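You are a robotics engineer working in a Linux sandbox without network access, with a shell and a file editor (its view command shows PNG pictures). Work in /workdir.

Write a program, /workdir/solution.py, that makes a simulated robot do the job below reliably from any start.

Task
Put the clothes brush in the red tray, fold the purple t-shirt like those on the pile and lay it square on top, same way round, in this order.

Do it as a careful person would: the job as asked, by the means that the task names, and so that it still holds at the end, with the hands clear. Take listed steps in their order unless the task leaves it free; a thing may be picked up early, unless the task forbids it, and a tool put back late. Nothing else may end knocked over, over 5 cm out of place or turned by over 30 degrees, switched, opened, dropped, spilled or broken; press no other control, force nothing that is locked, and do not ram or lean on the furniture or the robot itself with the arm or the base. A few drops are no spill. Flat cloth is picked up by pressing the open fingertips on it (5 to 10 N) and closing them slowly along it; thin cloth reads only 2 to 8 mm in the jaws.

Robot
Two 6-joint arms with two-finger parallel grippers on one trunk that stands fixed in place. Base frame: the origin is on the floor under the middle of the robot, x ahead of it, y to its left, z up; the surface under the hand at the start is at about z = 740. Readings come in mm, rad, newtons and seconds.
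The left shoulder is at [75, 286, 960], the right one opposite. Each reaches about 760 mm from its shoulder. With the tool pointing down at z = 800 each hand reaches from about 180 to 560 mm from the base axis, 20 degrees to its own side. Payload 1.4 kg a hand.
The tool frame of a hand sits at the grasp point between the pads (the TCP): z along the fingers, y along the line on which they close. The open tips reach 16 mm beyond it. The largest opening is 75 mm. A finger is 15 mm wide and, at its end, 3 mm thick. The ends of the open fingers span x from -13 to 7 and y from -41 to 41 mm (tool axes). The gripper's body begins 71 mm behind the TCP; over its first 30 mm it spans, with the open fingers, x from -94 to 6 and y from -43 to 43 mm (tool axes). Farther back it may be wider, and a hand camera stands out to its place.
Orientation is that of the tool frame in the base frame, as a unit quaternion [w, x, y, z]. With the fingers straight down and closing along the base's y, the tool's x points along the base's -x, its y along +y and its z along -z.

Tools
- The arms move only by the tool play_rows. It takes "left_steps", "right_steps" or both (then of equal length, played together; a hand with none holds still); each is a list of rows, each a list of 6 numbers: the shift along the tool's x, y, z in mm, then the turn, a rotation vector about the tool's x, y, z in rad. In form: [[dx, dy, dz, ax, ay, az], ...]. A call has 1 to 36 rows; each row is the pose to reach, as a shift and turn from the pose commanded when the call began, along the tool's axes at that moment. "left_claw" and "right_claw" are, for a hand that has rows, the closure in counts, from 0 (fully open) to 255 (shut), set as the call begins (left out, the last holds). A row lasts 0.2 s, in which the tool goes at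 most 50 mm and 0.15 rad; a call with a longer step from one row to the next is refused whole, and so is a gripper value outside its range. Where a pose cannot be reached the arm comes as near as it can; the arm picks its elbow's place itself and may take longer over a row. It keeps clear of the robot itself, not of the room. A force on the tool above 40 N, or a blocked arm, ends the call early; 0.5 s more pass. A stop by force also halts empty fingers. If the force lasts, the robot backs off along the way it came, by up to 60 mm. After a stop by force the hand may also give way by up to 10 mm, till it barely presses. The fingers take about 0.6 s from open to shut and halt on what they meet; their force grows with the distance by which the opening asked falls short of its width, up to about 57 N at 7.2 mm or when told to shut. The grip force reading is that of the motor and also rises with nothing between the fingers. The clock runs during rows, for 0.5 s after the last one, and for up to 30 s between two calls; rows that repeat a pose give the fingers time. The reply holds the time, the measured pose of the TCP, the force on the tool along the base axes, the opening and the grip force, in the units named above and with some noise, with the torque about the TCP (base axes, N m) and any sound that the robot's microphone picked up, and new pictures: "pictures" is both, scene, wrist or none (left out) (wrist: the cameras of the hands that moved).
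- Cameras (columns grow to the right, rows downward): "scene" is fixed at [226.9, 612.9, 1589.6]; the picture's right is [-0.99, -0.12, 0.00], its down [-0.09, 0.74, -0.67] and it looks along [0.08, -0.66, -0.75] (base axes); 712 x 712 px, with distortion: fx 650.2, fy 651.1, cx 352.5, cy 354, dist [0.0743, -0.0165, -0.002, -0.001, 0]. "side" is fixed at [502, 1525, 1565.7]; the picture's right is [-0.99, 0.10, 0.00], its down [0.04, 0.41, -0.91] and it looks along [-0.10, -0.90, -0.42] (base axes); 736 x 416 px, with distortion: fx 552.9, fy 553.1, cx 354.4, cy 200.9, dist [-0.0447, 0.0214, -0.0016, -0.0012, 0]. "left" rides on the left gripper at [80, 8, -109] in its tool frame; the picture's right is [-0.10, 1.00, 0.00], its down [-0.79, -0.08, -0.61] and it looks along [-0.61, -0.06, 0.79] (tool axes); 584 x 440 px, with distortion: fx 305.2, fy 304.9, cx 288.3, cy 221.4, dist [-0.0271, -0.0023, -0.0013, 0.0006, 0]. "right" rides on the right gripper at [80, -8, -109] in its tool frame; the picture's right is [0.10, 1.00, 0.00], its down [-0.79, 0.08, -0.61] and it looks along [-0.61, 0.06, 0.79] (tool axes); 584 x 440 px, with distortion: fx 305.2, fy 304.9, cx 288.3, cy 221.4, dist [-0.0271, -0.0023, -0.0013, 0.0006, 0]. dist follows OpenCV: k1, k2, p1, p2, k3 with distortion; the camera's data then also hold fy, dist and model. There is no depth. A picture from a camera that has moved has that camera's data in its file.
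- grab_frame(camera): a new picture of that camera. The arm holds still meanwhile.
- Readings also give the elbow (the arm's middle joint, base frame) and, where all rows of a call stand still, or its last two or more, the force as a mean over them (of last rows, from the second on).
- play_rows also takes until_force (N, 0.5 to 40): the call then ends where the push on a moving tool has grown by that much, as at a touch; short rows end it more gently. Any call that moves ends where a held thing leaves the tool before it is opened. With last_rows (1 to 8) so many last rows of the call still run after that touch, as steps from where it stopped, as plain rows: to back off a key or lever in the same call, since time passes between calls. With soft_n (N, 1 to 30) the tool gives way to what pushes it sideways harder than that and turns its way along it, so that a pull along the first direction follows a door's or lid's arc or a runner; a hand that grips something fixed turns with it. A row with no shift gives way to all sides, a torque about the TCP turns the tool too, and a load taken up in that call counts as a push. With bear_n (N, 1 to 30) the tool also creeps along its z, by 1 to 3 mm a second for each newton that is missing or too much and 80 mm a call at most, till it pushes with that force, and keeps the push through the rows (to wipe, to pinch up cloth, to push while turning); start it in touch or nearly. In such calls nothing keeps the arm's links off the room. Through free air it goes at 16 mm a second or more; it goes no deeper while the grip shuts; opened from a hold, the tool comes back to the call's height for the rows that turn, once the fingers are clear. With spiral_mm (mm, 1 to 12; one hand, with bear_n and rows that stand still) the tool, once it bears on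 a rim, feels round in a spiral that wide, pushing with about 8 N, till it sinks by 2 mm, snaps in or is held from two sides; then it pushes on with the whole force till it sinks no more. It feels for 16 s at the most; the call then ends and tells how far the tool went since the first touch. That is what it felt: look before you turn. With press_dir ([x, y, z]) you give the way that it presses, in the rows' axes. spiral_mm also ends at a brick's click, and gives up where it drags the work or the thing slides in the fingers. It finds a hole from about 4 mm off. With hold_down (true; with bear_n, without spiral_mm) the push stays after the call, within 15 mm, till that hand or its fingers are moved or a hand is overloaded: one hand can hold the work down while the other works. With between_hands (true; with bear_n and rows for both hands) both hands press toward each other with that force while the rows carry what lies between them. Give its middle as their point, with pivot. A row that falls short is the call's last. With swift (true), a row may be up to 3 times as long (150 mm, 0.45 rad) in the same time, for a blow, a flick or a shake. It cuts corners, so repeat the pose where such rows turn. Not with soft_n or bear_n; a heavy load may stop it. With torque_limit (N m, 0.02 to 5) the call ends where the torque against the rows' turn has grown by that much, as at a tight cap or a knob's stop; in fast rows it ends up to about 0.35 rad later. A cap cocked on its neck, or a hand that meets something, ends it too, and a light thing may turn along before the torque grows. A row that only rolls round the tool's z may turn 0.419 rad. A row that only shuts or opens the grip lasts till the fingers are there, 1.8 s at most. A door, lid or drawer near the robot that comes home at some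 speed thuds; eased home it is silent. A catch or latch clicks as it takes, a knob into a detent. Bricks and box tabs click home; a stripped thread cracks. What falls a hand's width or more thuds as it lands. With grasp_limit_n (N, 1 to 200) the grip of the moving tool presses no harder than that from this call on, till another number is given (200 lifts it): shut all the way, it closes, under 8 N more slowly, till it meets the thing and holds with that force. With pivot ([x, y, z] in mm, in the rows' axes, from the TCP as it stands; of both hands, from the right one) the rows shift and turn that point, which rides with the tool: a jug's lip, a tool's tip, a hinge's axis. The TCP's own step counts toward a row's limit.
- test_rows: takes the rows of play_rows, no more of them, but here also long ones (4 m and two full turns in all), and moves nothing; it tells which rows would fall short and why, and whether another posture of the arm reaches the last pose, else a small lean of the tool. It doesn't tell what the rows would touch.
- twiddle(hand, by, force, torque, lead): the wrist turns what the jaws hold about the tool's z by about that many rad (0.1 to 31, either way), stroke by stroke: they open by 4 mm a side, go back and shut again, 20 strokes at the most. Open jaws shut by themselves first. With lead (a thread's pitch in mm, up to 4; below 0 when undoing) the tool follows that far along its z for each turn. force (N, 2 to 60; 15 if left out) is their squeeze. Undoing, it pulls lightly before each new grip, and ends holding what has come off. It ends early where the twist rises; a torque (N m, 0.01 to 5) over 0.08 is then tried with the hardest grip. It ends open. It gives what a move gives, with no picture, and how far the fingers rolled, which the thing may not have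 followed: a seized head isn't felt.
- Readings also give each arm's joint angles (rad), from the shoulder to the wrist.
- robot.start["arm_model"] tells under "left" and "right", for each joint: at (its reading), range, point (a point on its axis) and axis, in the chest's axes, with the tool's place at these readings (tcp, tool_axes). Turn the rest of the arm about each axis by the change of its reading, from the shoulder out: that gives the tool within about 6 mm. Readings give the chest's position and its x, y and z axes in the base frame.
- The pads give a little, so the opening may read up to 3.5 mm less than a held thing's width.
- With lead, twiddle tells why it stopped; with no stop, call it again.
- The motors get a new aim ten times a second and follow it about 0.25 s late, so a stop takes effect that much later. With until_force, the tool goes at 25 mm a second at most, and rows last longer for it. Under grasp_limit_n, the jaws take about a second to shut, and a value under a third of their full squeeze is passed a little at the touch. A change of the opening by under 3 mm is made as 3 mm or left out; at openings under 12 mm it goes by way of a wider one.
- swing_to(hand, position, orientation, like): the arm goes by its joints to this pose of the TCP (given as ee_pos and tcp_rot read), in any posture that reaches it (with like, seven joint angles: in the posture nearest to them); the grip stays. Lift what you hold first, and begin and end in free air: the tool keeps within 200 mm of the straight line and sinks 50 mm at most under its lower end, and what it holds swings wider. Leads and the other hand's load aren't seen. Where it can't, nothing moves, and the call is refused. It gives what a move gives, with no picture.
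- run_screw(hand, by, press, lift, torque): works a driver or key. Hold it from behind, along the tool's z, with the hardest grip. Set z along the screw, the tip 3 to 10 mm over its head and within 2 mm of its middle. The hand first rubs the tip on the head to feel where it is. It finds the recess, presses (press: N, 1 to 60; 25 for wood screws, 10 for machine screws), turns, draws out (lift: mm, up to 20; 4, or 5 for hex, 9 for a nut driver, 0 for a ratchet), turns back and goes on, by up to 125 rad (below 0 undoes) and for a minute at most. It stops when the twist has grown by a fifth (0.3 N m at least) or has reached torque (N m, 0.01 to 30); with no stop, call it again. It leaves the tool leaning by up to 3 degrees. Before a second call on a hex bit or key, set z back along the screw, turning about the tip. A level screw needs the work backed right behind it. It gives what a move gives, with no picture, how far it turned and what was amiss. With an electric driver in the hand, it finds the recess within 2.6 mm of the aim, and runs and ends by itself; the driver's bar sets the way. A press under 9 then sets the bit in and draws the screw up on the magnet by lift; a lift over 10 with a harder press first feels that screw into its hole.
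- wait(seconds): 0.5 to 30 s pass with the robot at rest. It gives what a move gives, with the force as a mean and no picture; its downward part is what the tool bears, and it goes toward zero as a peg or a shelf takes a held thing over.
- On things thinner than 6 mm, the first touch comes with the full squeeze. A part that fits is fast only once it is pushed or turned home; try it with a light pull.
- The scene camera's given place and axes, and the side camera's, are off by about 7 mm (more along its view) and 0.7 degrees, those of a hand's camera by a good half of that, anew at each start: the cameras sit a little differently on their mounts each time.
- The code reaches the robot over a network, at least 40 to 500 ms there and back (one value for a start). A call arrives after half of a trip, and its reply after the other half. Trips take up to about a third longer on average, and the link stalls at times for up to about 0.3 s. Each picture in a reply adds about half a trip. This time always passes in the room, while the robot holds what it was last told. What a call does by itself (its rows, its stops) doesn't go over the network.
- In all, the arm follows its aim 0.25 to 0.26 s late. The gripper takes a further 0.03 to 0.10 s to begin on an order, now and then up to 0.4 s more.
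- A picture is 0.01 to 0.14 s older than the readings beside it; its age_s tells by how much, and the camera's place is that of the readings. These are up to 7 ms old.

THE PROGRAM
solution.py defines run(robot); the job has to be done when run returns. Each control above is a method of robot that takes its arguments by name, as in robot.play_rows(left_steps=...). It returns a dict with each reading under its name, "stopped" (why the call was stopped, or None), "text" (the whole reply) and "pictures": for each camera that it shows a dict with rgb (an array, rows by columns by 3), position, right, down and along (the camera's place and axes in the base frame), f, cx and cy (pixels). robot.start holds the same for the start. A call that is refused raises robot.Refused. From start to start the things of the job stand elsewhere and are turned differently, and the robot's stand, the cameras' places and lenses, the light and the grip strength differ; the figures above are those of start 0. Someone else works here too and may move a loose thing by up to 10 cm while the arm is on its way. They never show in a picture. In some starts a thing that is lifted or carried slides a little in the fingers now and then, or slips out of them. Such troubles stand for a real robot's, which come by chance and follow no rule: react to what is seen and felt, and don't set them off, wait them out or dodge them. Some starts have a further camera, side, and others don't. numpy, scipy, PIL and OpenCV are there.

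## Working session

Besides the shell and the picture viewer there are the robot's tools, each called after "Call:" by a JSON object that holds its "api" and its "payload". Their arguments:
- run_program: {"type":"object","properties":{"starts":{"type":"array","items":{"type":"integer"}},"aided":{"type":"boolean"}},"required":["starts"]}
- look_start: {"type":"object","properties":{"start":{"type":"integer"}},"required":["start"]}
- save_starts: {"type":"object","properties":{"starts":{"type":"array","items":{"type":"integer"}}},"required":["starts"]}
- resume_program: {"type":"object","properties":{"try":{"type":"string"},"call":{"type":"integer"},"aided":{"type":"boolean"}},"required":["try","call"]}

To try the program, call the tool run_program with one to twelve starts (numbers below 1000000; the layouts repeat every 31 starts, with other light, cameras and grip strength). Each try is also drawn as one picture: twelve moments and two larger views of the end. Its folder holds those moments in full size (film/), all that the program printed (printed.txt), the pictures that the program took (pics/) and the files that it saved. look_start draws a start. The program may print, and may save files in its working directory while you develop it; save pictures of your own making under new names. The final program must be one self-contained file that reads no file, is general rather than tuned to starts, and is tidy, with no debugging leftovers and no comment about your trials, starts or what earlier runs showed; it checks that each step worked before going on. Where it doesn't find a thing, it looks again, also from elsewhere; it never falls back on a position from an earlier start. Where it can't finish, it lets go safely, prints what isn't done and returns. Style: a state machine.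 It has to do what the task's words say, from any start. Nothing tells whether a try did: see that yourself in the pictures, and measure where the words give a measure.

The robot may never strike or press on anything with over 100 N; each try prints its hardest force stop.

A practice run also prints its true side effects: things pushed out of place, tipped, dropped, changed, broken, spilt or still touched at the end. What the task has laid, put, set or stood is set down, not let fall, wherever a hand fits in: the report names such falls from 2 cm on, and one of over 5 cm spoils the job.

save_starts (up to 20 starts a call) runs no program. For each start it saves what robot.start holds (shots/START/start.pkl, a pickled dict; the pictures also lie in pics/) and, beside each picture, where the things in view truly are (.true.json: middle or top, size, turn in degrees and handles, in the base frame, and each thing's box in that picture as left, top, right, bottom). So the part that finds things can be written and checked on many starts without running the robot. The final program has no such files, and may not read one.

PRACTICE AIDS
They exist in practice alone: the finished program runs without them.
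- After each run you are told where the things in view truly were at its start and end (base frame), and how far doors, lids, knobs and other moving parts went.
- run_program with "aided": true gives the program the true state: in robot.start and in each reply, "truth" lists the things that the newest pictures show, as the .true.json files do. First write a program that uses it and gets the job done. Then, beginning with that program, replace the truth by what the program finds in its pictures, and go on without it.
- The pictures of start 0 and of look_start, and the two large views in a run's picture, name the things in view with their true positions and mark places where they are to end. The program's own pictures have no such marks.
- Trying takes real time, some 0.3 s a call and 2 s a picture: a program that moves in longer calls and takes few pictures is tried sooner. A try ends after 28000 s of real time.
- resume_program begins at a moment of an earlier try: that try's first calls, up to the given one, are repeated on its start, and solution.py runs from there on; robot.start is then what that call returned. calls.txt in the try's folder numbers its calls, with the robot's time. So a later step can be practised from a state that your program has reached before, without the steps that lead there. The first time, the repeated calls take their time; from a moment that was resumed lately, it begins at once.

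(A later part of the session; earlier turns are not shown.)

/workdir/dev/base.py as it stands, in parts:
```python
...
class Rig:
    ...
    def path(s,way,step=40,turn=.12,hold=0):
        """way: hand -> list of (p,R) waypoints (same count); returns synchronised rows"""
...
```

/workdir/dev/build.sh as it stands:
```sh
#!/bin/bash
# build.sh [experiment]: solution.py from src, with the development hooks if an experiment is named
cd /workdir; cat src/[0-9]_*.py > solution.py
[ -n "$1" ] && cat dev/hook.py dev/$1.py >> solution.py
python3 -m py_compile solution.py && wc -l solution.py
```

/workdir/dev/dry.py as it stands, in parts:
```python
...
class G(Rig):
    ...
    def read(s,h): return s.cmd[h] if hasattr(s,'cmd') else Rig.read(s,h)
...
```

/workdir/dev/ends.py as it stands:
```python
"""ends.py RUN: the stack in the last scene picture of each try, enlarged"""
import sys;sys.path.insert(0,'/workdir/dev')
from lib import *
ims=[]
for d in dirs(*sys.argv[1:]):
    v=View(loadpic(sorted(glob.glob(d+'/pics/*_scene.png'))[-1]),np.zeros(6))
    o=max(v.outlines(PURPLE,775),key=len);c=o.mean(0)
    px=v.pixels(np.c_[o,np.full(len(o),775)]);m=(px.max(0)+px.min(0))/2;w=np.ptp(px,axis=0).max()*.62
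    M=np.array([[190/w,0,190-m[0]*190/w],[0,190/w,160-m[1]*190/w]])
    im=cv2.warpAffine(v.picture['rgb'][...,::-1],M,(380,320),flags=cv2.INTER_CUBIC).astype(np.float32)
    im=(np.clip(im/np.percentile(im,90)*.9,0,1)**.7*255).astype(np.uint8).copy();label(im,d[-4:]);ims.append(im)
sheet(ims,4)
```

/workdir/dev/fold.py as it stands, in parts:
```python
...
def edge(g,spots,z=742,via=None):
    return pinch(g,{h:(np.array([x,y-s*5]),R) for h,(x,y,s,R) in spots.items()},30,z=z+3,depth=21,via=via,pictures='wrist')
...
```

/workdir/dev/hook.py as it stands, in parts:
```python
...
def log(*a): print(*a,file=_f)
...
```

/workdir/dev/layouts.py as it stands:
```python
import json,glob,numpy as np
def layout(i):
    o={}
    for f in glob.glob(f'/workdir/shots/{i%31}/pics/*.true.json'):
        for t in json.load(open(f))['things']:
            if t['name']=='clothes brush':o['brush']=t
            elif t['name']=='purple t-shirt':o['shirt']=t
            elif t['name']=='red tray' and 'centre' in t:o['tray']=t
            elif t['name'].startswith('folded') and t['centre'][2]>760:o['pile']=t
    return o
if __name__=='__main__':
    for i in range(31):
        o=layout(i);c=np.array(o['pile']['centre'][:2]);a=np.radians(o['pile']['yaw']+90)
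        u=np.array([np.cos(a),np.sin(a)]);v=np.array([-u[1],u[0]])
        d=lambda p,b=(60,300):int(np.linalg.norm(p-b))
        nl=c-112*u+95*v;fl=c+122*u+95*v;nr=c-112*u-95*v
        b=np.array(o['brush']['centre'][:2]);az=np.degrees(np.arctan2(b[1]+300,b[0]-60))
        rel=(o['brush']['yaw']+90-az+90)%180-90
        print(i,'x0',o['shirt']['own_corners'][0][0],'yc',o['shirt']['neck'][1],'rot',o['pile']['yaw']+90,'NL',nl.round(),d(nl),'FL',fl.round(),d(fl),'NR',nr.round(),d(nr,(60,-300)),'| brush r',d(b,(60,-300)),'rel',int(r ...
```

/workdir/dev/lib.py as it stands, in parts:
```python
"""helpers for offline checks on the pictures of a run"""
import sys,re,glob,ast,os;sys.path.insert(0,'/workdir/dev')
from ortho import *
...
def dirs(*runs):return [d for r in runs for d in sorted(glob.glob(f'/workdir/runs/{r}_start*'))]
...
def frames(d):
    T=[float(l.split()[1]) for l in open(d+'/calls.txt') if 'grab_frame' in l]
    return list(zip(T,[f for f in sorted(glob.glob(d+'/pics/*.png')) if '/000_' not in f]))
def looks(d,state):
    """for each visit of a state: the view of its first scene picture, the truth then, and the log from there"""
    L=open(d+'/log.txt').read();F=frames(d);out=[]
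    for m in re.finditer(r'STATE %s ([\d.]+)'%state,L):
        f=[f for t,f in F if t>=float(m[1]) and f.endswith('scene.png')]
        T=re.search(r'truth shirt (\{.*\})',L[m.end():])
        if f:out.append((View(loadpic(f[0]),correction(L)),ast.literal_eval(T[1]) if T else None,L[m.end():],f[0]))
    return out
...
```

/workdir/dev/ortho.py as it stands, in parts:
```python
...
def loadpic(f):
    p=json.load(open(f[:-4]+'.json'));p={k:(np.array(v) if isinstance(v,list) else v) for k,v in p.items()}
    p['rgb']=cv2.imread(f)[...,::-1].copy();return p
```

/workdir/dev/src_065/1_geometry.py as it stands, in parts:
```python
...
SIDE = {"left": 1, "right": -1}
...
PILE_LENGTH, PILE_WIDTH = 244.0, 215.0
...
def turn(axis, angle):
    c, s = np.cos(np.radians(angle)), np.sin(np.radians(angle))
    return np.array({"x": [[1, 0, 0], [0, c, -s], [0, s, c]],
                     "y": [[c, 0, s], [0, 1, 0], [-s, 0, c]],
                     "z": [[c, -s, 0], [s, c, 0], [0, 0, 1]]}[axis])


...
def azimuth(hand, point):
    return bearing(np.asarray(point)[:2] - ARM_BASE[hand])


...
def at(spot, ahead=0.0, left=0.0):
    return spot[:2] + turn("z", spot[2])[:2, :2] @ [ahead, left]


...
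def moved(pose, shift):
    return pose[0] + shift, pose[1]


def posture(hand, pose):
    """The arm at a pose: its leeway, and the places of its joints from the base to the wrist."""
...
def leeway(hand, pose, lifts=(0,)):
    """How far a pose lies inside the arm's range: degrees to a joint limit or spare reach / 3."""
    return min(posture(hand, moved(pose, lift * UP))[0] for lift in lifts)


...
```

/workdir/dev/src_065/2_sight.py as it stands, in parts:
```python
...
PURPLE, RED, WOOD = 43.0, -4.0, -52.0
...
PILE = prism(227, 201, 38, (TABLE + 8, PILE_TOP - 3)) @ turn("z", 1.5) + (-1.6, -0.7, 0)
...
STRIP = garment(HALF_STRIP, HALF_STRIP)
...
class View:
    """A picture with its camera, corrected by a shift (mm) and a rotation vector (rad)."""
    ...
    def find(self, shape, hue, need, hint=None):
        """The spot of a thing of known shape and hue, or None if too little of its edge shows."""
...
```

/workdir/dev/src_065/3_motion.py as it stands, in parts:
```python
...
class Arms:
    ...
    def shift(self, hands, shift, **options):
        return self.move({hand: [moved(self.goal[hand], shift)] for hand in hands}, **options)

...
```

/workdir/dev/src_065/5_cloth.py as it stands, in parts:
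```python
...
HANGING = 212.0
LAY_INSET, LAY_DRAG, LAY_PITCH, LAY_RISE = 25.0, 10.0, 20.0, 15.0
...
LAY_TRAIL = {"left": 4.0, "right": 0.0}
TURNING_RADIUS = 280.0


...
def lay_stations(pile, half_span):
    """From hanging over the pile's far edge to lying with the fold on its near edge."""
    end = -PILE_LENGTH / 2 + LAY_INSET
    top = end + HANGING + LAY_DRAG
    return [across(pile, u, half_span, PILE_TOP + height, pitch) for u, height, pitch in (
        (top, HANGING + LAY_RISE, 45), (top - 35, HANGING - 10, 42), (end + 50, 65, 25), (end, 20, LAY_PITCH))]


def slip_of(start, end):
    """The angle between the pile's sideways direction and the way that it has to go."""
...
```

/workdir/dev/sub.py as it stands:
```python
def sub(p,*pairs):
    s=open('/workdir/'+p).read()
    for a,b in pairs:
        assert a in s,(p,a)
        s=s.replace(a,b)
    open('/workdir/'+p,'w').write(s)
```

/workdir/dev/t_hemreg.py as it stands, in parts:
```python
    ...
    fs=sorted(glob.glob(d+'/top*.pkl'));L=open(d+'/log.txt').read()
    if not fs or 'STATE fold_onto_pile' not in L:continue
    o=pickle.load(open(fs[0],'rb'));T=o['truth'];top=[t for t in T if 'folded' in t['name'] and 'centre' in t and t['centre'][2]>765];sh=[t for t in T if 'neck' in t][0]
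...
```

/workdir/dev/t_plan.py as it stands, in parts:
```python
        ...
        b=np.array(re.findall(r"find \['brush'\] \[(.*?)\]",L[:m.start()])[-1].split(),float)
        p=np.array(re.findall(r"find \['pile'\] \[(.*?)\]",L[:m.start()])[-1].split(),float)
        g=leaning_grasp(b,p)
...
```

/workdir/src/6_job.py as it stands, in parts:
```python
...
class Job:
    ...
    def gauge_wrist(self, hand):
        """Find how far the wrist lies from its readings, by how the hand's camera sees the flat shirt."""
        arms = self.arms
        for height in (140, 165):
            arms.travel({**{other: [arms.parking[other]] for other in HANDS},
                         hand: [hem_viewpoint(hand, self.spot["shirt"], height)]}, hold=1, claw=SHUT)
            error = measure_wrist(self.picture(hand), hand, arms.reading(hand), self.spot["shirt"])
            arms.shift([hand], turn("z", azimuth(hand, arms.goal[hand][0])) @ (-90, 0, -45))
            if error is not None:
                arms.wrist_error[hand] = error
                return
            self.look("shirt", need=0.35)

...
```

```bash
cd /workdir; dev/build.sh >/dev/null; cat > /tmp/t.py <<'E'
import sys;sys.path.insert(0,'/workdir/dev')
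from lib import *
from layouts import layout
def gap(pile):
    pose=lay_stations(pile,68)[-1]['left'];pose=moved(pose,turn('z',pile[2])@(-8,0,10))
    J=posture('left',pose)[1]
    return J[3].round(),J[4].round(),round(leeway('left',pose))
R=[]
for d in dirs('046','047','050','054','064','066'):
    L=open(d+'/log.txt').read();i=L.find('STATE fold_onto_pile')
    p=np.array(re.findall(r"find \['pile'\] \[(.*?)\]",L[:i])[-1].split(),float)
    R.append((gap(p)[1][0],d[-13:],p,gap(p)))
for r in sorted(R,key=lambda r:r[0])[:8]:print(*r[1:])
print('unaided')
R=[]
for d in dirs('051','052','055','057','063','065'):
    F=[f for t,f in frames(d) if f.endswith('scene.png')];n=int(d.split('start')[1]);o=layout(n)['pile']
    for f in F[::-1][2:8]:
        v=View(loadpic(f),np.zeros(6));s=v.find(STRIP,PURPLE,.8,np.array([186,20,0.]))
        if s is not None:
            p=v.find(PILE,PURPLE,.7,np.array([360,-220,0.]))
            if p is not None:R.append((gap(p)[1][0],d[-13:],p,gap(p)));break
for r in sorted(R,key=lambda r:r[0])[:10]:print(*r[1:])
print(len(R),[r[1:] for r in R if '5069' in r[1]])
E
python3 /tmp/t.py; grep -h "self\|body\|joints allow" runs/066_start5069/log.txt | head
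```

```text
046_start2137 [ 333.3 -209.3    7.7] (array([ 141.,  -48., 1035.]), array([152., -93., 978.]), 57)
046_start2129 [ 338.6 -208.3    6.5] (array([ 148.,  -43., 1035.]), array([160., -88., 978.]), 58)
050_start2182 [ 345.4 -212.3    7. ] (array([ 153.,  -49., 1035.]), array([165., -94., 978.]), 56)
046_start2131 [ 341.6 -214.     4.5] (array([ 154.,  -42., 1035.]), array([167., -88., 978.]), 58)
046_start2136 [ 337.8 -208.8    1.4] (array([ 157.,  -28., 1034.]), array([170., -73., 978.]), 62)
050_start2191 [ 344.7 -208.5    4.4] (array([ 157.,  -37., 1035.]), array([170., -82., 978.]), 59)
066_start5069 [ 348.  -214.4    5.8] (array([ 158.,  -47., 1035.]), array([170., -92., 978.]), 56)
050_start5003 [ 351.3 -207.2    6.7] (array([ 159.,  -43., 1035.]), array([172., -88., 978.]), 57)
unaided
051_start5019 [ 311.  -228.6    5.8] (array([ 125.,  -61., 1036.]), array([ 133., -106.,  978.]), 54)
063_start6043 [ 335.4 -196.6    7. ] (array([ 144.,  -33., 1035.]), array([155., -78., 978.]), 61)
065_start5065 [ 334.  -185.8    5.5] (array([ 145.,  -17., 1035.]), array([157., -63., 978.]), 60)
051_start5020 [ 339.9 -241.1    6.1] (array([ 151.,  -74., 1035.]), array([ 162., -120.,  978.]), 48)
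057_start5050 [ 333.8 -206.     2.6] (array([ 151.,  -28., 1035.]), array([163., -74., 978.]), 62)
051_start5017 [ 340.7 -208.5    5.3] (array([ 152.,  -39., 1035.]), array([164., -85., 978.]), 59)
057_start5048 [ 340.3 -245.4    4.7] (array([ 154.,  -74., 1035.]), array([ 165., -120.,  978.]), 48)
065_start5062 [ 345.3 -236.8    7. ] (array([ 154.,  -73., 1035.]), array([ 165., -118.,  978.]), 48)
051_start5014 [ 340.3 -208.7    4.4] (array([ 153.,  -37., 1035.]), array([166., -82., 978.]), 60)
052_start5032 [ 334.3 -210.    -0.1] (array([ 157.,  -25., 1034.]), array([170., -70., 978.]), 63)
63 []
    > left hand out of reach, approached as far as the arm can: row 4 (row 4: the arm would meet the robot's body; short by 6.0 mm and 0.0 rad)
    > left hand out of reach, approached as far as the arm can: row 1 (row 1: the arm would meet the robot's body; short by 13.0 mm and 0.0 rad)
```

```bash
cd /workdir; grep -c "meet the robot\|near the robot" runs/0[4-6]*/log.txt | grep -v ":0"; sed -n '/STATE fold_onto_pile/,/STATE square/p' runs/066_start5069/log.txt | tail -17 | sed -E 's/ real=[0-9]+//; s/<g<<module>//' | cut -c1-170; grep "^calib" runs/066_start5069/log.txt; grep -h -B4 "meet the robot\|near the robot" runs/04[5-9]*/log.txt runs/05*/log.txt runs/064*/log.txt | grep "^\[\|>\|left tip" | cut -c1-130 | head -30
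```

```text
runs/040_start2112/log.txt:1
runs/045_start2122/log.txt:1
runs/045_start2124/log.txt:1
runs/045_start2143/log.txt:1
runs/046_start2137/log.txt:1
runs/046_start2140/log.txt:1
runs/047_start2164/log.txt:1
runs/050_start2200/log.txt:1
runs/053_start5029/log.txt:1
runs/054_start5029/log.txt:1
runs/056_start2206/log.txt:1
runs/066_start5069/log.txt:2
    left tip [ 464.7 -144.1 1015. ] off [-1.4 -4.4  4.1] lag [1.8 2.8 1.8] rot [ 2.6 -3.2 -4.6] F [-0.8, -0.4, -0.2] w 6.2 29.8
    right tip [ 475.7 -259.8 1009.4] off [-3.   3.9 -0.3] lag [ 3.  -4.   5.2] rot [0.1 1.2 2.2] F [-0.9, 2.1, -0.4] w 6.4 40.3
[71] move<fold_onto_pile rows=12 t=183.1 stop=None
    left tip [ 299.8 -165.   855.9] off [ 4.9 -7.9  6.2] lag [ 0.6  0.8 -3.5] rot [ 0.1 -4.4 -5. ] F [-1.6, 1.9, 0.1] w 6.2 30.2
    right tip [ 308.5 -276.2  851.2] off [0.9 4.9 3. ] lag [ 0.9 -1.2  1.5] rot [ 0.5 -0.4  2.4] F [1.0, 0.4, 1.2] w 6.4 39.6
[72] move<fold_onto_pile rows=4 t=184.6 stop=None
    left tip [ 251.3 -170.2  815.3] off [ 6.1 -7.9 10.4] lag [-4.3  8.7 -9.7] rot [-1.9 -5.1 -5. ] F [1.4, -3.3, 1.0] w 6.2 30.3
    right tip [ 259.1 -283.6  804.7] off [1.2 2.6 1.5] lag [-0.  -6.1 -1.4] rot [ 1.6 -0.9  2.5] F [-2.6, 3.4, 1.1] w 6.4 39.6
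    > left hand out of reach, approached as far as the arm can: row 4 (row 4: the arm would meet the robot's body; short by 6.0 mm and 0.0 rad)
[73] grip<fold_onto_pile rows=1 t=190.3 stop=None
    left tip [ 247.4 -159.1  806.3] off [2.2 3.1 1.4] lag [-4.3  8.7 -9.7] rot [ 0.5 -4.2 -4.8] F [0.8, 0.1, 1.8] w 31.4 0.1
    right tip [ 258.4 -289.2  802.8] off [ 0.5 -3.  -0.4] lag [-0.  -6.1 -1.4] rot [ 0.1 -0.6  1.9] F [0.4, 1.5, 0.3] w 30.5 0.1
[74] move<fold_onto_pile rows=5 t=191.1 stop=None
    left tip [ 246.2 -155.5  804.1] off [-12.9  -4.8 -95.8] lag [-4.3  8.7 -9.7] rot [ 1.4 -3.9 -4.8] F [0.0, -0.5, 0.4] w 31.4 0.0
    right tip [ 252.2 -290.4  816.3] off [-21.6   4.2 -81.9] lag [-0.  -6.1 -1.4] rot [ 0.1 -0.3  1.5] F [0.3, -0.2, -0.6] w 30.5 0.1
    > left hand out of reach, approached as far as the arm can: row 1 (row 1: the arm would meet the robot's body; short by 13.0 mm and 0.0 rad)
STATE square_shirt 191.1 cpu 7.2
calib [2.6 4.8 2.3] [ 0.3 -0.5  0.1] {'left': array([0.6, 1.5, 0. ]), 'right': array([-0.7, -1.9,  0. ])} {'left': array([2.5, 3. , 6. ]), 'right': array([ 0.2, -3.6, -1.9])}
    left tip [208.8  11.2 882.4] off [1.3 1.9 1.2] lag [0. 0. 0.] rot [-0.1 -0.3 -0. ] F [0.3, 0.0, -0.5] w 0.0 44.0
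[3] move<shift<gauge_wrist<calibrate rows=3 t=9.7 real=2 stop=None
    left tip [170.4  77.3 842.8] off [  4.3 -11.9   6.5] lag [0. 0. 0.] rot [0.2 0.2 0.1] F [0.6, -2.4, -0.4] w 0.0 43.4
    > left hand out of reach, approached as far as the arm can: row 3 (row 3: the arm would meet the robot's body; short by 13.0 m
[72] move<fold_onto_pile<g<<module> rows=4 t=196.3 real=28 stop=None
    left tip [ 247.3 -172.6  818.6] off [ 9.6 -7.  13.7] lag [-3.1  7.  -8. ] rot [-3.1 -1.9 -0.5] F [0.4, -2.4, 1.1] w 6.3 31.6
    > left hand out of reach, approached as far as the arm can: row 4 (row 4: the arm would meet the robot's body; short by 11.0 m
    left tip [-111.3  664.8  905.3] off [-1.1 -0.2  1.1] lag [0. 0. 0.] rot [-0.3  0.1 -0.2] F [-0.7, 2.8, -0.4] w 0.0 36.4
[13] move<shift<gauge_wrist<calibrate rows=3 t=34.4 real=2 stop=None
    > right hand out of reach, approached as far as the arm can: row 3 (row 3: the arm would meet the robot's body; short by 8.0 m
[75] move<fold_onto_pile<g<<module> rows=5 t=175.0 real=12 stop=None
    left tip [ 226.4 -153.1  805. ] off [-17.1 -11.1 -94.8] lag [-3.3  3.9 -5.5] rot [-0.4 -0.4 -0.2] F [1.7, -1.6, -0.6] w 31.4 0
    > left hand out of reach, approached as far as the arm can: row 1 (row 1: the arm would meet the robot's body; short by 11.0 m
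    left tip [211.3  54.9 883.5] off [ 2.5 -0.3  2.3] lag [0. 0. 0.] rot [-0.4 -0.8 -0.1] F [0.9, 0.2, 0.4] w 0.0 39.1
[3] move<shift<gauge_wrist<calibrate rows=3 t=9.3 real=1 stop=None
    left tip [171.3 115.4 845.9] off [ 10.  -16.3   9.7] lag [0. 0. 0.] rot [0. 0. 0.] F [0.9, -2.0, 0.6] w 0.0 39.9
    > left hand out of reach, approached as far as the arm can: row 3 (row 3: the arm would meet the robot's body; short by 21.0 m
    left tip [ 86.  573.3 905.5] off [2.2 1.5 1.2] lag [0. 0. 0.] rot [ 0.3 -0.1  0. ] F [0.0, 1.0, 0.4] w 0.0 43.5
[13] move<shift<gauge_wrist<calibrate rows=3 t=38.2 real=2 stop=None
    > right hand out of reach, approached as far as the arm can: row 3 (row 3: the arm would meet the robot's body; short by 16.0 
    left tip [ 84.3 571.9 903.8] off [ 0.5  0.2 -0.4] lag [0. 0. 0.] rot [ 0.3  1.1 -3.8] F [-0.2, 1.6, -0.1] w 0.0 44.9
[13] move<shift<gauge_wrist<calibrate rows=3 t=34.8 real=2 stop=None
    > right hand out of reach, approached as far as the arm can: row 3 (row 3: the arm would meet the robot's body; short by 8.0 m
    left tip [202.6  14.6 882.2] off [1.1 1.9 1. ] lag [0. 0. 0.] rot [ 0.  -0.4 -0. ] F [-1.7, 0.7, -1.0] w 0.0 36.0
[3] move<shift<gauge_wrist<calibrate rows=3 t=9.7 real=1 stop=None
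    left tip [171.9  71.1 846.8] off [ 10.9 -21.9  10.6] lag [0. 0. 0.] rot [0. 0. 0.] F [0.2, -1.2, -0.6] w 0.0 35.8
    > left hand out of reach, approached as far as the arm can: row 3 (row 3: the arm would meet the robot's body; short by 24.0 m
    left tip [201.6  16.5 880.9] off [ 0.2  3.6 -0.3] lag [0. 0. 0.] rot [0.2 0.1 0.2] F [-4.3, 3.0, -1.7] w 0.0 36.0
[3] move<shift<gauge_wrist<calibrate rows=3 t=10.7 real=2 stop=None
    left tip [171.8  71.7 847. ] off [ 10.8 -21.7  10.8] lag [0. 0. 0.] rot [0. 0. 0.] F [0.4, -1.7, -0.6] w 0.0 35.8
```

```bash
cd /workdir; python3 - <<'E'
import sys;sys.path.insert(0,'dev')
from sub import sub
sub('src/5_cloth.py',('''    """From hanging over the pile's far edge to lying with the fold on its near edge."""
    end = -PILE_LENGTH / 2 + LAY_INSET
    top = end + HANGING + LAY_DRAG
''','''    """From hanging over the pile's far edge to lying with the fold on its near edge.

    Close to the robot the hands end more upright, which keeps the wrists off its chest.
    """
    end = -PILE_LENGTH / 2 + LAY_INSET
    top = end + HANGING + LAY_DRAG
    last_pitch = np.clip((at(pile, end, half_span)[0] - NEAREST_WRIST) / 3.1, 0, LAY_PITCH)
'''),("(end, 20, LAY_PITCH))]","(end, 20, last_pitch))]"),("TURNING_RADIUS = 280.0\n","NEAREST_WRIST = 192.0\nTURNING_RADIUS = 280.0\n"))
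sub('src/6_job.py',("""arms.shift([hand], turn("z", azimuth(hand, arms.goal[hand][0])) @ (-90, 0, -45))""","""arms.shift([hand], (0, SIDE[hand] * 95, -45))"""))
E
cat dev/fake.py | head -70; dev/build.sh exp039; timeout 500 python3 dev/fake.py 2>&1 | grep -v "^t \|Done\.$"
```

```text
"""fake.py [layouts]: run solution.py against a kinematic stand-in; reports low leeway, guard hits and crashes"""
import sys,os,pickle,traceback,numpy as np
from scipy.spatial.transform import Rotation as Rot
sys.path.insert(0,'/workdir/dev')
from layouts import layout
WE=eval(os.environ.get('WE','[0,0,0]'))
class Refused(Exception):pass
class Fake:
    Refused=Refused
    def __init__(s,i,M):
        s.M=M;s.start=pickle.load(open(f'/workdir/shots/{i%31}/start.pkl','rb'));s.t=0;s.notes=[]
        s.p={h:(np.array(s.start[h+'_ee_pos']),Rot.from_quat(np.roll(s.start[h+'_tcp_rot'],-1)).as_matrix()) for h in('left','right')}
        s.w={h:75 for h in s.p};o=layout(i);n=o['shirt']['neck'];s.held=None;s.pin=0
        s.T=dict(shirt=np.array([n[0]-484,n[1],0.]),**{k:np.array([*o[k]['centre'][:2],o[k]['yaw']+90.]) for k in ('pile','tray','brush')})
    def reply(s):
        r=dict(s.start);r['t']=round(s.t,1);r['text']='';r['stopped']=None
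        for h,(p,R) in s.p.items():
            q=p.copy();q[2]+=max(0,742-(p+16*R[:,2])[2])
            r[h+'_ee_pos']=q;r[h+'_tcp_rot']=np.roll(Rot.from_matrix(R).as_quat(),1);r[h+'_gripper_width']=s.w[h]
        return r
    def grab_frame(s,camera): s.t+=.5;return {**s.reply(),'pictures':{camera:s.start['pictures'].get(camera,s.start['pictures']['scene'])}}
    def test_rows(s,**k): return {'text':'every row is in reach'}
    def wait(s,seconds): s.t+=seconds;return s.reply()
    def swing_to(s,hand,position,orientation,like=None):
        s.p[hand]=(np.array(position),Rot.from_quat(np.roll(orientation,-1)).as_matrix());s.t+=1;return s.reply()
    def play_rows(s,**k):
        import json;json.dumps(k)
        fr=sys._getframe(1);who=[]
        while fr:
            if fr.f_code.co_name not in('<genexpr>','g','_llook','run','_logged','play','move','travel','shift','<module>'):who.append(f'{fr.f_code.co_name}')
            fr=fr.f_back
        who.append('run')
        for h in s.p:
            if h+'_steps' not in k:continue
            rows=k[h+'_steps'];assert 1<=len(rows)<=36;p0,R0=s.p[h];prev=s.p[h];low=(99,);guard=(99,)
            for r in rows:
                q=(p0+R0@r[:3],R0@Rot.from_rotvec(r[3:]).as_matrix())
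                assert np.linalg.norm(q[0]-prev[0])<=50 and Rot.from_matrix(prev[1].T@q[1]).magnitude()<=.15,'step'
                prev=q;low=min(low,(round(s.M['leeway'](h,q),1),*q[0].round()))
                c=q[0]+q[1]@[80,0,-109];guard=min(guard,(round(np.linalg.norm(np.maximum(0,[c[0]-160,c[2]-840,abs(c[1])-420]))),*c.round()))
            if low[0]<2.5:s.notes.append(f'{who[0]} {h} leeway {[float(v) for v in low]}')
            if guard[0]<24:s.notes.append(f'{who[0]} {h} guard {[float(v) for v in guard]}')
            s.p[h]=prev;c=k.get(h+'_claw')
            if s.held and s.held[0]==h:
                d=prev[0]+prev[1]@s.held[1];y=prev[1][:,1];s.T['brush']=np.array([d[0],d[1],np.degrees(np.arctan2(y[1],y[0]))+90])
            if c is not None:
                assert 0<=c<=255;s.w[h]=75-c*75/255
                if s.held and s.held[0]==h and c<255:s.held=None
                if c==255 and len(rows)==1 and prev[0][2]<780:
                    s.w[h]=6
                    if np.hypot(*(prev[0][:2]-s.T['brush'][:2]))<50:s.w[h]=43;s.held=(h,prev[1].T@(np.r_[s.T['brush'][:2],prev[0][2]]-prev[0]))
            if 'turn_brush' in who and prev[0][2]<790 and abs(prev[0][2]-p0[2])<1:
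                b=s.T['brush'];o=s.M['azimuth']('right',b);a=s.M['nearest_axis'](b[2],o+15);b[2]=a-38*np.sign(a-o);b[:2]+=(prev[0]-p0)[:2]*.4
            if 'draw_shirt' in who:s.T['shirt'][0]=188
            if 'push_pile' not in who and not all(s.M['hand_clear']((q[0]+[0,0,max(0,745-(q[0]+16*q[1][:,2])[2])],q[1]),s.T['pile']) for q in [(p0+R0@r[:3],R0@Rot.from_rotvec(r[3:]).as_matrix()) for r in rows]):s.notes.append(f'{who[0]} {h} not clear {(prev[0]+prev[1]@[80,0,-109]).round()} pile {s.T["pile"].round()}')
            for r in rows:
                q=(p0+R0@r[:3],R0@Rot.from_rotvec(r[3:]).as_matrix());c=q[0]+q[1]@[80,0,-109];c[2]+=max(0,745-(q[0]+16*q[1][:,2])[2])
                if c[2]<768+28 and np.all(abs(s.M['local'](s.T['tray'],c))<(95+20,55+20)):s.notes.append(f'{who[0]} {h} camera at tray')
        s.t+=.2*len(rows)+.8;return s.reply()
for i in map(int,sys.argv[1:] or range(31)):
    d=f'/tmp/fake/x_start{i}';os.makedirs(d,exist_ok=True);os.chdir(d)
    M={'__name__':'sol'};exec(compile(open('/workdir/solution.py').read(),'solution.py','exec'),M);r=Fake(i,M)
    init=M['Job'].__init__
    def init2(self,robot,init=init):init(self,robot);r.job=self
    M['Job'].__init__=init2
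    def find(self,shape,hue,need,hint=None,M=M,r=r):
        self.share=1
        for k in ('brush','tray','shirt'):
            if shape is M[k.upper()]:return r.T[k].copy()
        if shape is M['PILE'] and hint is None:return r.T['pile'].copy()
1453 solution.py
      pass_brush right not clear [ 576. -342.  815.] pile [ 452. -374.   14.]
```

```bash
cd /workdir; ls; ls runs | tail -5; wc -l solution.py; diff <(cat dev/src_065/* 2>/dev/null) <(cat src/*) | head -80
```

```text
__pycache__
dev
pics
runs
shots
solution.py
src
start0
view
065_start5069
065_start5070
065_start5071
066_start5063
066_start5069
1453 solution.py
755a756
> NEAREST_WRIST = 192.0
809c810,813
<     """From hanging over the pile's far edge to lying with the fold on its near edge."""
---
>     """From hanging over the pile's far edge to lying with the fold on its near edge.
> 
>     Close to the robot the hands end more upright, which keeps the wrists off its chest.
>     """
811a816
>     last_pitch = np.clip((at(pile, end, half_span)[0] - NEAREST_WRIST) / 3.1, 0, LAY_PITCH)
813c818
<         (top, HANGING + LAY_RISE, 45), (top - 35, HANGING - 10, 42), (end + 50, 65, 25), (end, 20, LAY_PITCH))]
---
>         (top, HANGING + LAY_RISE, 45), (top - 35, HANGING - 10, 42), (end + 50, 65, 25), (end, 20, last_pitch))]
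961c966
<             arms.shift([hand], turn("z", azimuth(hand, arms.goal[hand][0])) @ (-90, 0, -45))
---
>             arms.shift([hand], (0, SIDE[hand] * 95, -45))
```

```bash
cd /workdir; cat dev/build.sh; cat dev/exp039* | head -40; cat src/4*; 
```

```text
#!/bin/bash
# build.sh [experiment]: solution.py from src, with the development hooks if an experiment is named
cd /workdir; cat src/[0-9]_*.py > solution.py
[ -n "$1" ] && cat dev/hook.py dev/$1.py >> solution.py
python3 -m py_compile solution.py && wc -l solution.py
def run(robot):
    n=startno();V=STARTS.index(n) if n in STARTS else 0
    v=VARIANTS[V%len(VARIANTS)]
    globals().update(v);log('variant',v,truths(n));j=Job(robot)
    sq=j.square_shirt;cc=j.check_cloth_held
    def square_shirt():
        r=sq();j.arms.park();closeups(j,j.spot['pile']);return r
    j.square_shirt=square_shirt
    j.run();print('t',j.arms.reply['t'])
VARIANTS=[{}]
STARTS=[]


# ---------------------------------------------------------------- plans for the brush

GRASP_HEIGHT = BRUSH_TOP - 7


def lies_in(tray, brush):
    return bool(np.all(abs(local(tray, [at(brush, -45), at(brush, 45)])) < (82, 38)))


def upright_grasp(brush):
    """The left hand's pose straight over the brush's middle, if it reaches there."""
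    pose = np.r_[brush[:2], GRASP_HEIGHT + 2], facing(nearest_axis(brush[2], azimuth("left", brush)))
    return pose if leeway("left", pose, (0, 55)) > 3 else None


def leaning_grasp(brush, pile):
    """The right hand's plainest grasp as (pose, lean), or None.

    To reach farther it leans along the brush, takes it nearer to its end, comes a little
    askew so that the jaws turn it, and rolls.
    """
    outward = azimuth("right", brush)
    axis = np.r_[brush[:2], nearest_axis(brush[2], outward)]
    sense = np.sign(axis[2] - outward)
    best, least = None, np.inf
    for lean, offset, skew, roll in itertools.product(range(0, 49, 4), (0, 15, 28, 36, 45), (0, 8, 16, 24), (0, 5, 10)):
        cost = 0.15 * lean + 0.2 * offset + 0.4 * skew + roll
        if cost >= least or offset + 0.42 * skew > 46:
            continue
        pose = (np.r_[at(axis, -offset, 0.37 * sense * roll), GRASP_HEIGHT + 0.4 * roll],
                facing(axis[2] - sense * skew, lean, -sense * roll))
        room = leeway("right", pose, (0, 55))
        cost += max(0, 8 - room)
        if cost < least and room > 3 and hand_clear(pose, pile):
            best, least = (pose, lean), cost
    return best


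def relay_pose(shirt, lean):
    """Where the right hand sets the brush on the flat shirt, in the left hand's reach."""
    poses = [(np.array([x, y, GRASP_HEIGHT + 2]), facing(heading, lean))
             for x in (360, 390) for y in (20, 50) for heading in (10, 25)
             if abs(local(shirt, (x, y))[1]) < 150]
    if not poses:
        raise Trouble("there is no place to pass the brush on")
    return max(poses, key=lambda pose: leeway("right", pose, (0, 60)))


def hook_stroke(brush, pile):
    """The right hand's two poses that pull the brush's nearer end round from behind, or None."""
    outward = azimuth("right", brush)
    axis = np.r_[brush[:2], nearest_axis(brush[2], outward + 15)]
    sense = np.sign(axis[2] - outward)
    inward = -turn("z", outward + 0.5 * nearest_axis(axis[2] + 90 - outward, 0))[:, 0]
    for margin, length, offset, height, lean, twist in itertools.product(
            (3, 0), (66, 50, 34), (32, 44), (14, 20), range(30, 75, 3), (60, -60, 80, -80, 100, -100)):
        start = tips_at(at(axis, -offset, -sense * 36), TABLE + height, facing(outward, lean) @ turn("z", twist))
        if (all(hand_clear(moved(start, share * length * inward), pile) for share in (1, 0.5, 0))
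                and leeway("right", start, (0, 45)) > margin):
            return start, moved(start, length * inward)
    return None
```

Call:
{"api": "run_program", "payload": {"starts": [5069,2137,2122,5019], "aided": true}}

```text
start 5069: the program ran to its end; ended at 246 s after 128 calls; force stops 0; side effects: none; picture: runs/067_start5069/film.png
truly, at the start (base frame, mm): clothes brush middle [710.0, -321.0, 757.0], turned -150.0 degrees; red tray top [315.0, 345.0, 744.0], turned -90.0 degrees; purple t-shirt middle [444.0, 10.0, 742.0], its own corners (two of the hem, then the upper outer ends) [[184.0, 192.0, 742.0], [184.0, -172.0, 743.0], [571.0, -264.0, 743.0], [571.0, 284.0, 743.0]], the middle of its top edge [668.0, 10.0, 742.0], 100% lying open; folded purple t-shirt middle [336.0, -396.0, 771.0], turned -85.0 degrees; folded purple t-shirt middle [337.0, -390.0, 750.0], turned -88.0 degrees; red tray middle [315.0, 345.0, 754.0], turned -90.0 degrees
truly, at the end (base frame, mm): clothes brush middle [320.0, 348.0, 761.0], turned -90.0 degrees; red tray top [315.0, 345.0, 744.0], turned -90.0 degrees; purple t-shirt middle [343.0, -380.0, 794.0], its own corners (two of the hem, then the upper outer ends) [[439.0, -310.0, 797.0], [450.0, -387.0, 789.0], [414.0, -326.0, 804.0], [406.0, -417.0, 791.0]], the middle of its top edge [466.0, -374.0, 783.0], 27% lying open; red tray middle [315.0, 345.0, 754.0], turned -90.0 degrees; folded purple t-shirt middle [355.0, -379.0, 771.0], turned -88.0 degrees; folded purple t-shirt middle [354.0, -384.0, 750.0], turned -89.0 degrees
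Done.
t 245.3

start 2137: the program ran to its end; ended at 230 s after 125 calls; force stops 0; side effects: none; picture: runs/067_start2137/film.png
truly, at the start (base frame, mm): clothes brush middle [582.0, -345.0, 757.0], turned -12.0 degrees; red tray top [315.0, 345.0, 744.0], turned -90.0 degrees; purple t-shirt middle [444.0, 10.0, 742.0], its own corners (two of the hem, then the upper outer ends) [[184.0, 192.0, 742.0], [184.0, -172.0, 743.0], [571.0, -265.0, 743.0], [571.0, 284.0, 743.0]], the middle of its top edge [668.0, 10.0, 742.0], 100% lying open; folded purple t-shirt middle [324.0, -419.0, 771.0], turned -82.0 degrees; folded purple t-shirt middle [324.0, -411.0, 750.0], turned -85.0 degrees; red tray middle [315.0, 345.0, 754.0], turned -90.0 degrees
truly, at the end (base frame, mm): clothes brush middle [316.0, 346.0, 761.0], turned -90.0 degrees; red tray top [315.0, 345.0, 744.0], turned -90.0 degrees; purple t-shirt middle [312.0, -398.0, 798.0], its own corners (two of the hem, then the upper outer ends) [[418.0, -311.0, 783.0], [397.0, -406.0, 787.0], [378.0, -362.0, 803.0], [382.0, -428.0, 793.0]], the middle of its top edge [436.0, -396.0, 783.0], 26% lying open; folded purple t-shirt middle [323.0, -403.0, 771.0], turned -85.0 degrees; folded purple t-shirt middle [324.0, -404.0, 750.0], turned -86.0 degrees; red tray middle [315.0, 345.0, 754.0], turned -90.0 degrees
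Done.
t 230.0

start 2122: the program ran to its end; ended at 249 s after 127 calls; force stops 0; side effects: none; picture: runs/067_start2122/film.png
truly, at the start (base frame, mm): clothes brush middle [697.0, -366.0, 757.0], turned 121.0 degrees; red tray top [315.0, 395.0, 744.0], turned -90.0 degrees; purple t-shirt middle [444.0, 60.0, 742.0], its own corners (two of the hem, then the upper outer ends) [[184.0, 242.0, 742.0], [184.0, -122.0, 743.0], [571.0, -215.0, 743.0], [571.0, 334.0, 743.0]], the middle of its top edge [668.0, 60.0, 742.0], 100% lying open; folded purple t-shirt middle [385.0, -374.0, 771.0], turned -88.0 degrees; folded purple t-shirt middle [382.0, -370.0, 750.0], turned -91.0 degrees; red tray middle [315.0, 395.0, 754.0], turned -90.0 degrees
truly, at the end (base frame, mm): clothes brush middle [322.0, 401.0, 761.0], turned 88.0 degrees; red tray top [315.0, 395.0, 744.0], turned -90.0 degrees; purple t-shirt middle [372.0, -366.0, 793.0], its own corners (two of the hem, then the upper outer ends) [[477.0, -291.0, 789.0], [481.0, -397.0, 786.0], [453.0, -346.0, 785.0], [443.0, -401.0, 804.0]], the middle of its top edge [492.0, -359.0, 783.0], 28% lying open; red tray middle [315.0, 395.0, 754.0], turned -90.0 degrees; folded purple t-shirt middle [383.0, -365.0, 771.0], turned -89.0 degrees; folded purple t-shirt middle [380.0, -369.0, 750.0], turned -90.0 degrees
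Done.
t 248.2

start 5019: the program ran to its end; ended at 261 s after 128 calls; force stops 0; side effects: none; picture: runs/067_start5019/film.png
truly, at the start (base frame, mm): clothes brush middle [631.0, -391.0, 757.0], turned 55.0 degrees; red tray top [315.0, 345.0, 744.0], turned -90.0 degrees; purple t-shirt middle [444.0, 10.0, 742.0], its own corners (two of the hem, then the upper outer ends) [[184.0, 192.0, 742.0], [184.0, -172.0, 743.0], [571.0, -265.0, 743.0], [571.0, 284.0, 743.0]], the middle of its top edge [668.0, 10.0, 742.0], 100% lying open; folded purple t-shirt middle [310.0, -350.0, 771.0], turned -91.0 degrees; folded purple t-shirt middle [307.0, -348.0, 750.0], turned -93.0 degrees; red tray middle [315.0, 345.0, 754.0], turned -90.0 degrees
truly, at the end (base frame, mm): clothes brush middle [316.0, 346.0, 761.0], turned 90.0 degrees; red tray top [315.0, 345.0, 744.0], turned -90.0 degrees; purple t-shirt middle [321.0, -348.0, 794.0], its own corners (two of the hem, then the upper outer ends) [[436.0, -344.0, 786.0], [423.0, -354.0, 795.0], [404.0, -309.0, 801.0], [381.0, -394.0, 791.0]], the middle of its top edge [441.0, -351.0, 788.0], 26% lying open; folded purple t-shirt middle [328.0, -341.0, 771.0], turned -90.0 degrees; red tray middle [315.0, 345.0, 754.0], turned -90.0 degrees; folded purple t-shirt middle [324.0, -346.0, 750.0], turned -93.0 degrees
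Done.
t 259.7
```

```bash
cd /workdir; grep -c "meet the robot\|near the robot" runs/067*/log.txt; grep -h "meet the robot\|near the robot" runs/067*/log.txt | cut -c1-250; python3 dev/ends.py 067; cat dev/endnum.py; cat runs/067*/printed.txt
```

```text
runs/067_start2122/log.txt:0
runs/067_start2137/log.txt:0
runs/067_start5019/log.txt:2
runs/067_start5069/log.txt:1
    > left hand out of reach, approached as far as the arm can: row 4 (row 4: the arm would meet the robot's body; short by 3.0 mm and 0.017 rad)
    > left hand out of reach, approached as far as the arm can: row 1 (row 1: the arm would meet the robot's body; short by 13.0 mm and 0.0 rad)
    > left hand out of reach, approached as far as the arm can: row 1 (row 1: the arm would meet the robot's body; short by 14.0 mm and 0.0 rad)
"""stdin rows: start, home xy yaw, end pile xy yaw, shirt middle, hem L xyz, hem R xyz, neck xy"""
import sys;sys.path.insert(0,'/workdir/dev')
from lib import *
for l in sys.stdin:
    a=np.array(l.split(),float);home,pile=a[1:4]+(0,0,90),a[4:7]+(0,0,90)
    print(int(a[0]),'pile off %2d mm %3d deg'%(apart(home,pile),pile[2]-home[2]),'| middle',local(pile,a[7:9]).round(),'| hem',local(pile,a[9:11]).round(),a[11],local(pile,a[12:14]).round(),a[14],'| neck',local(pile,a[15:17]).round())
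Done.
t 248.2
Done.
t 230.0
Done.
t 259.7
Done.
t 245.3
```

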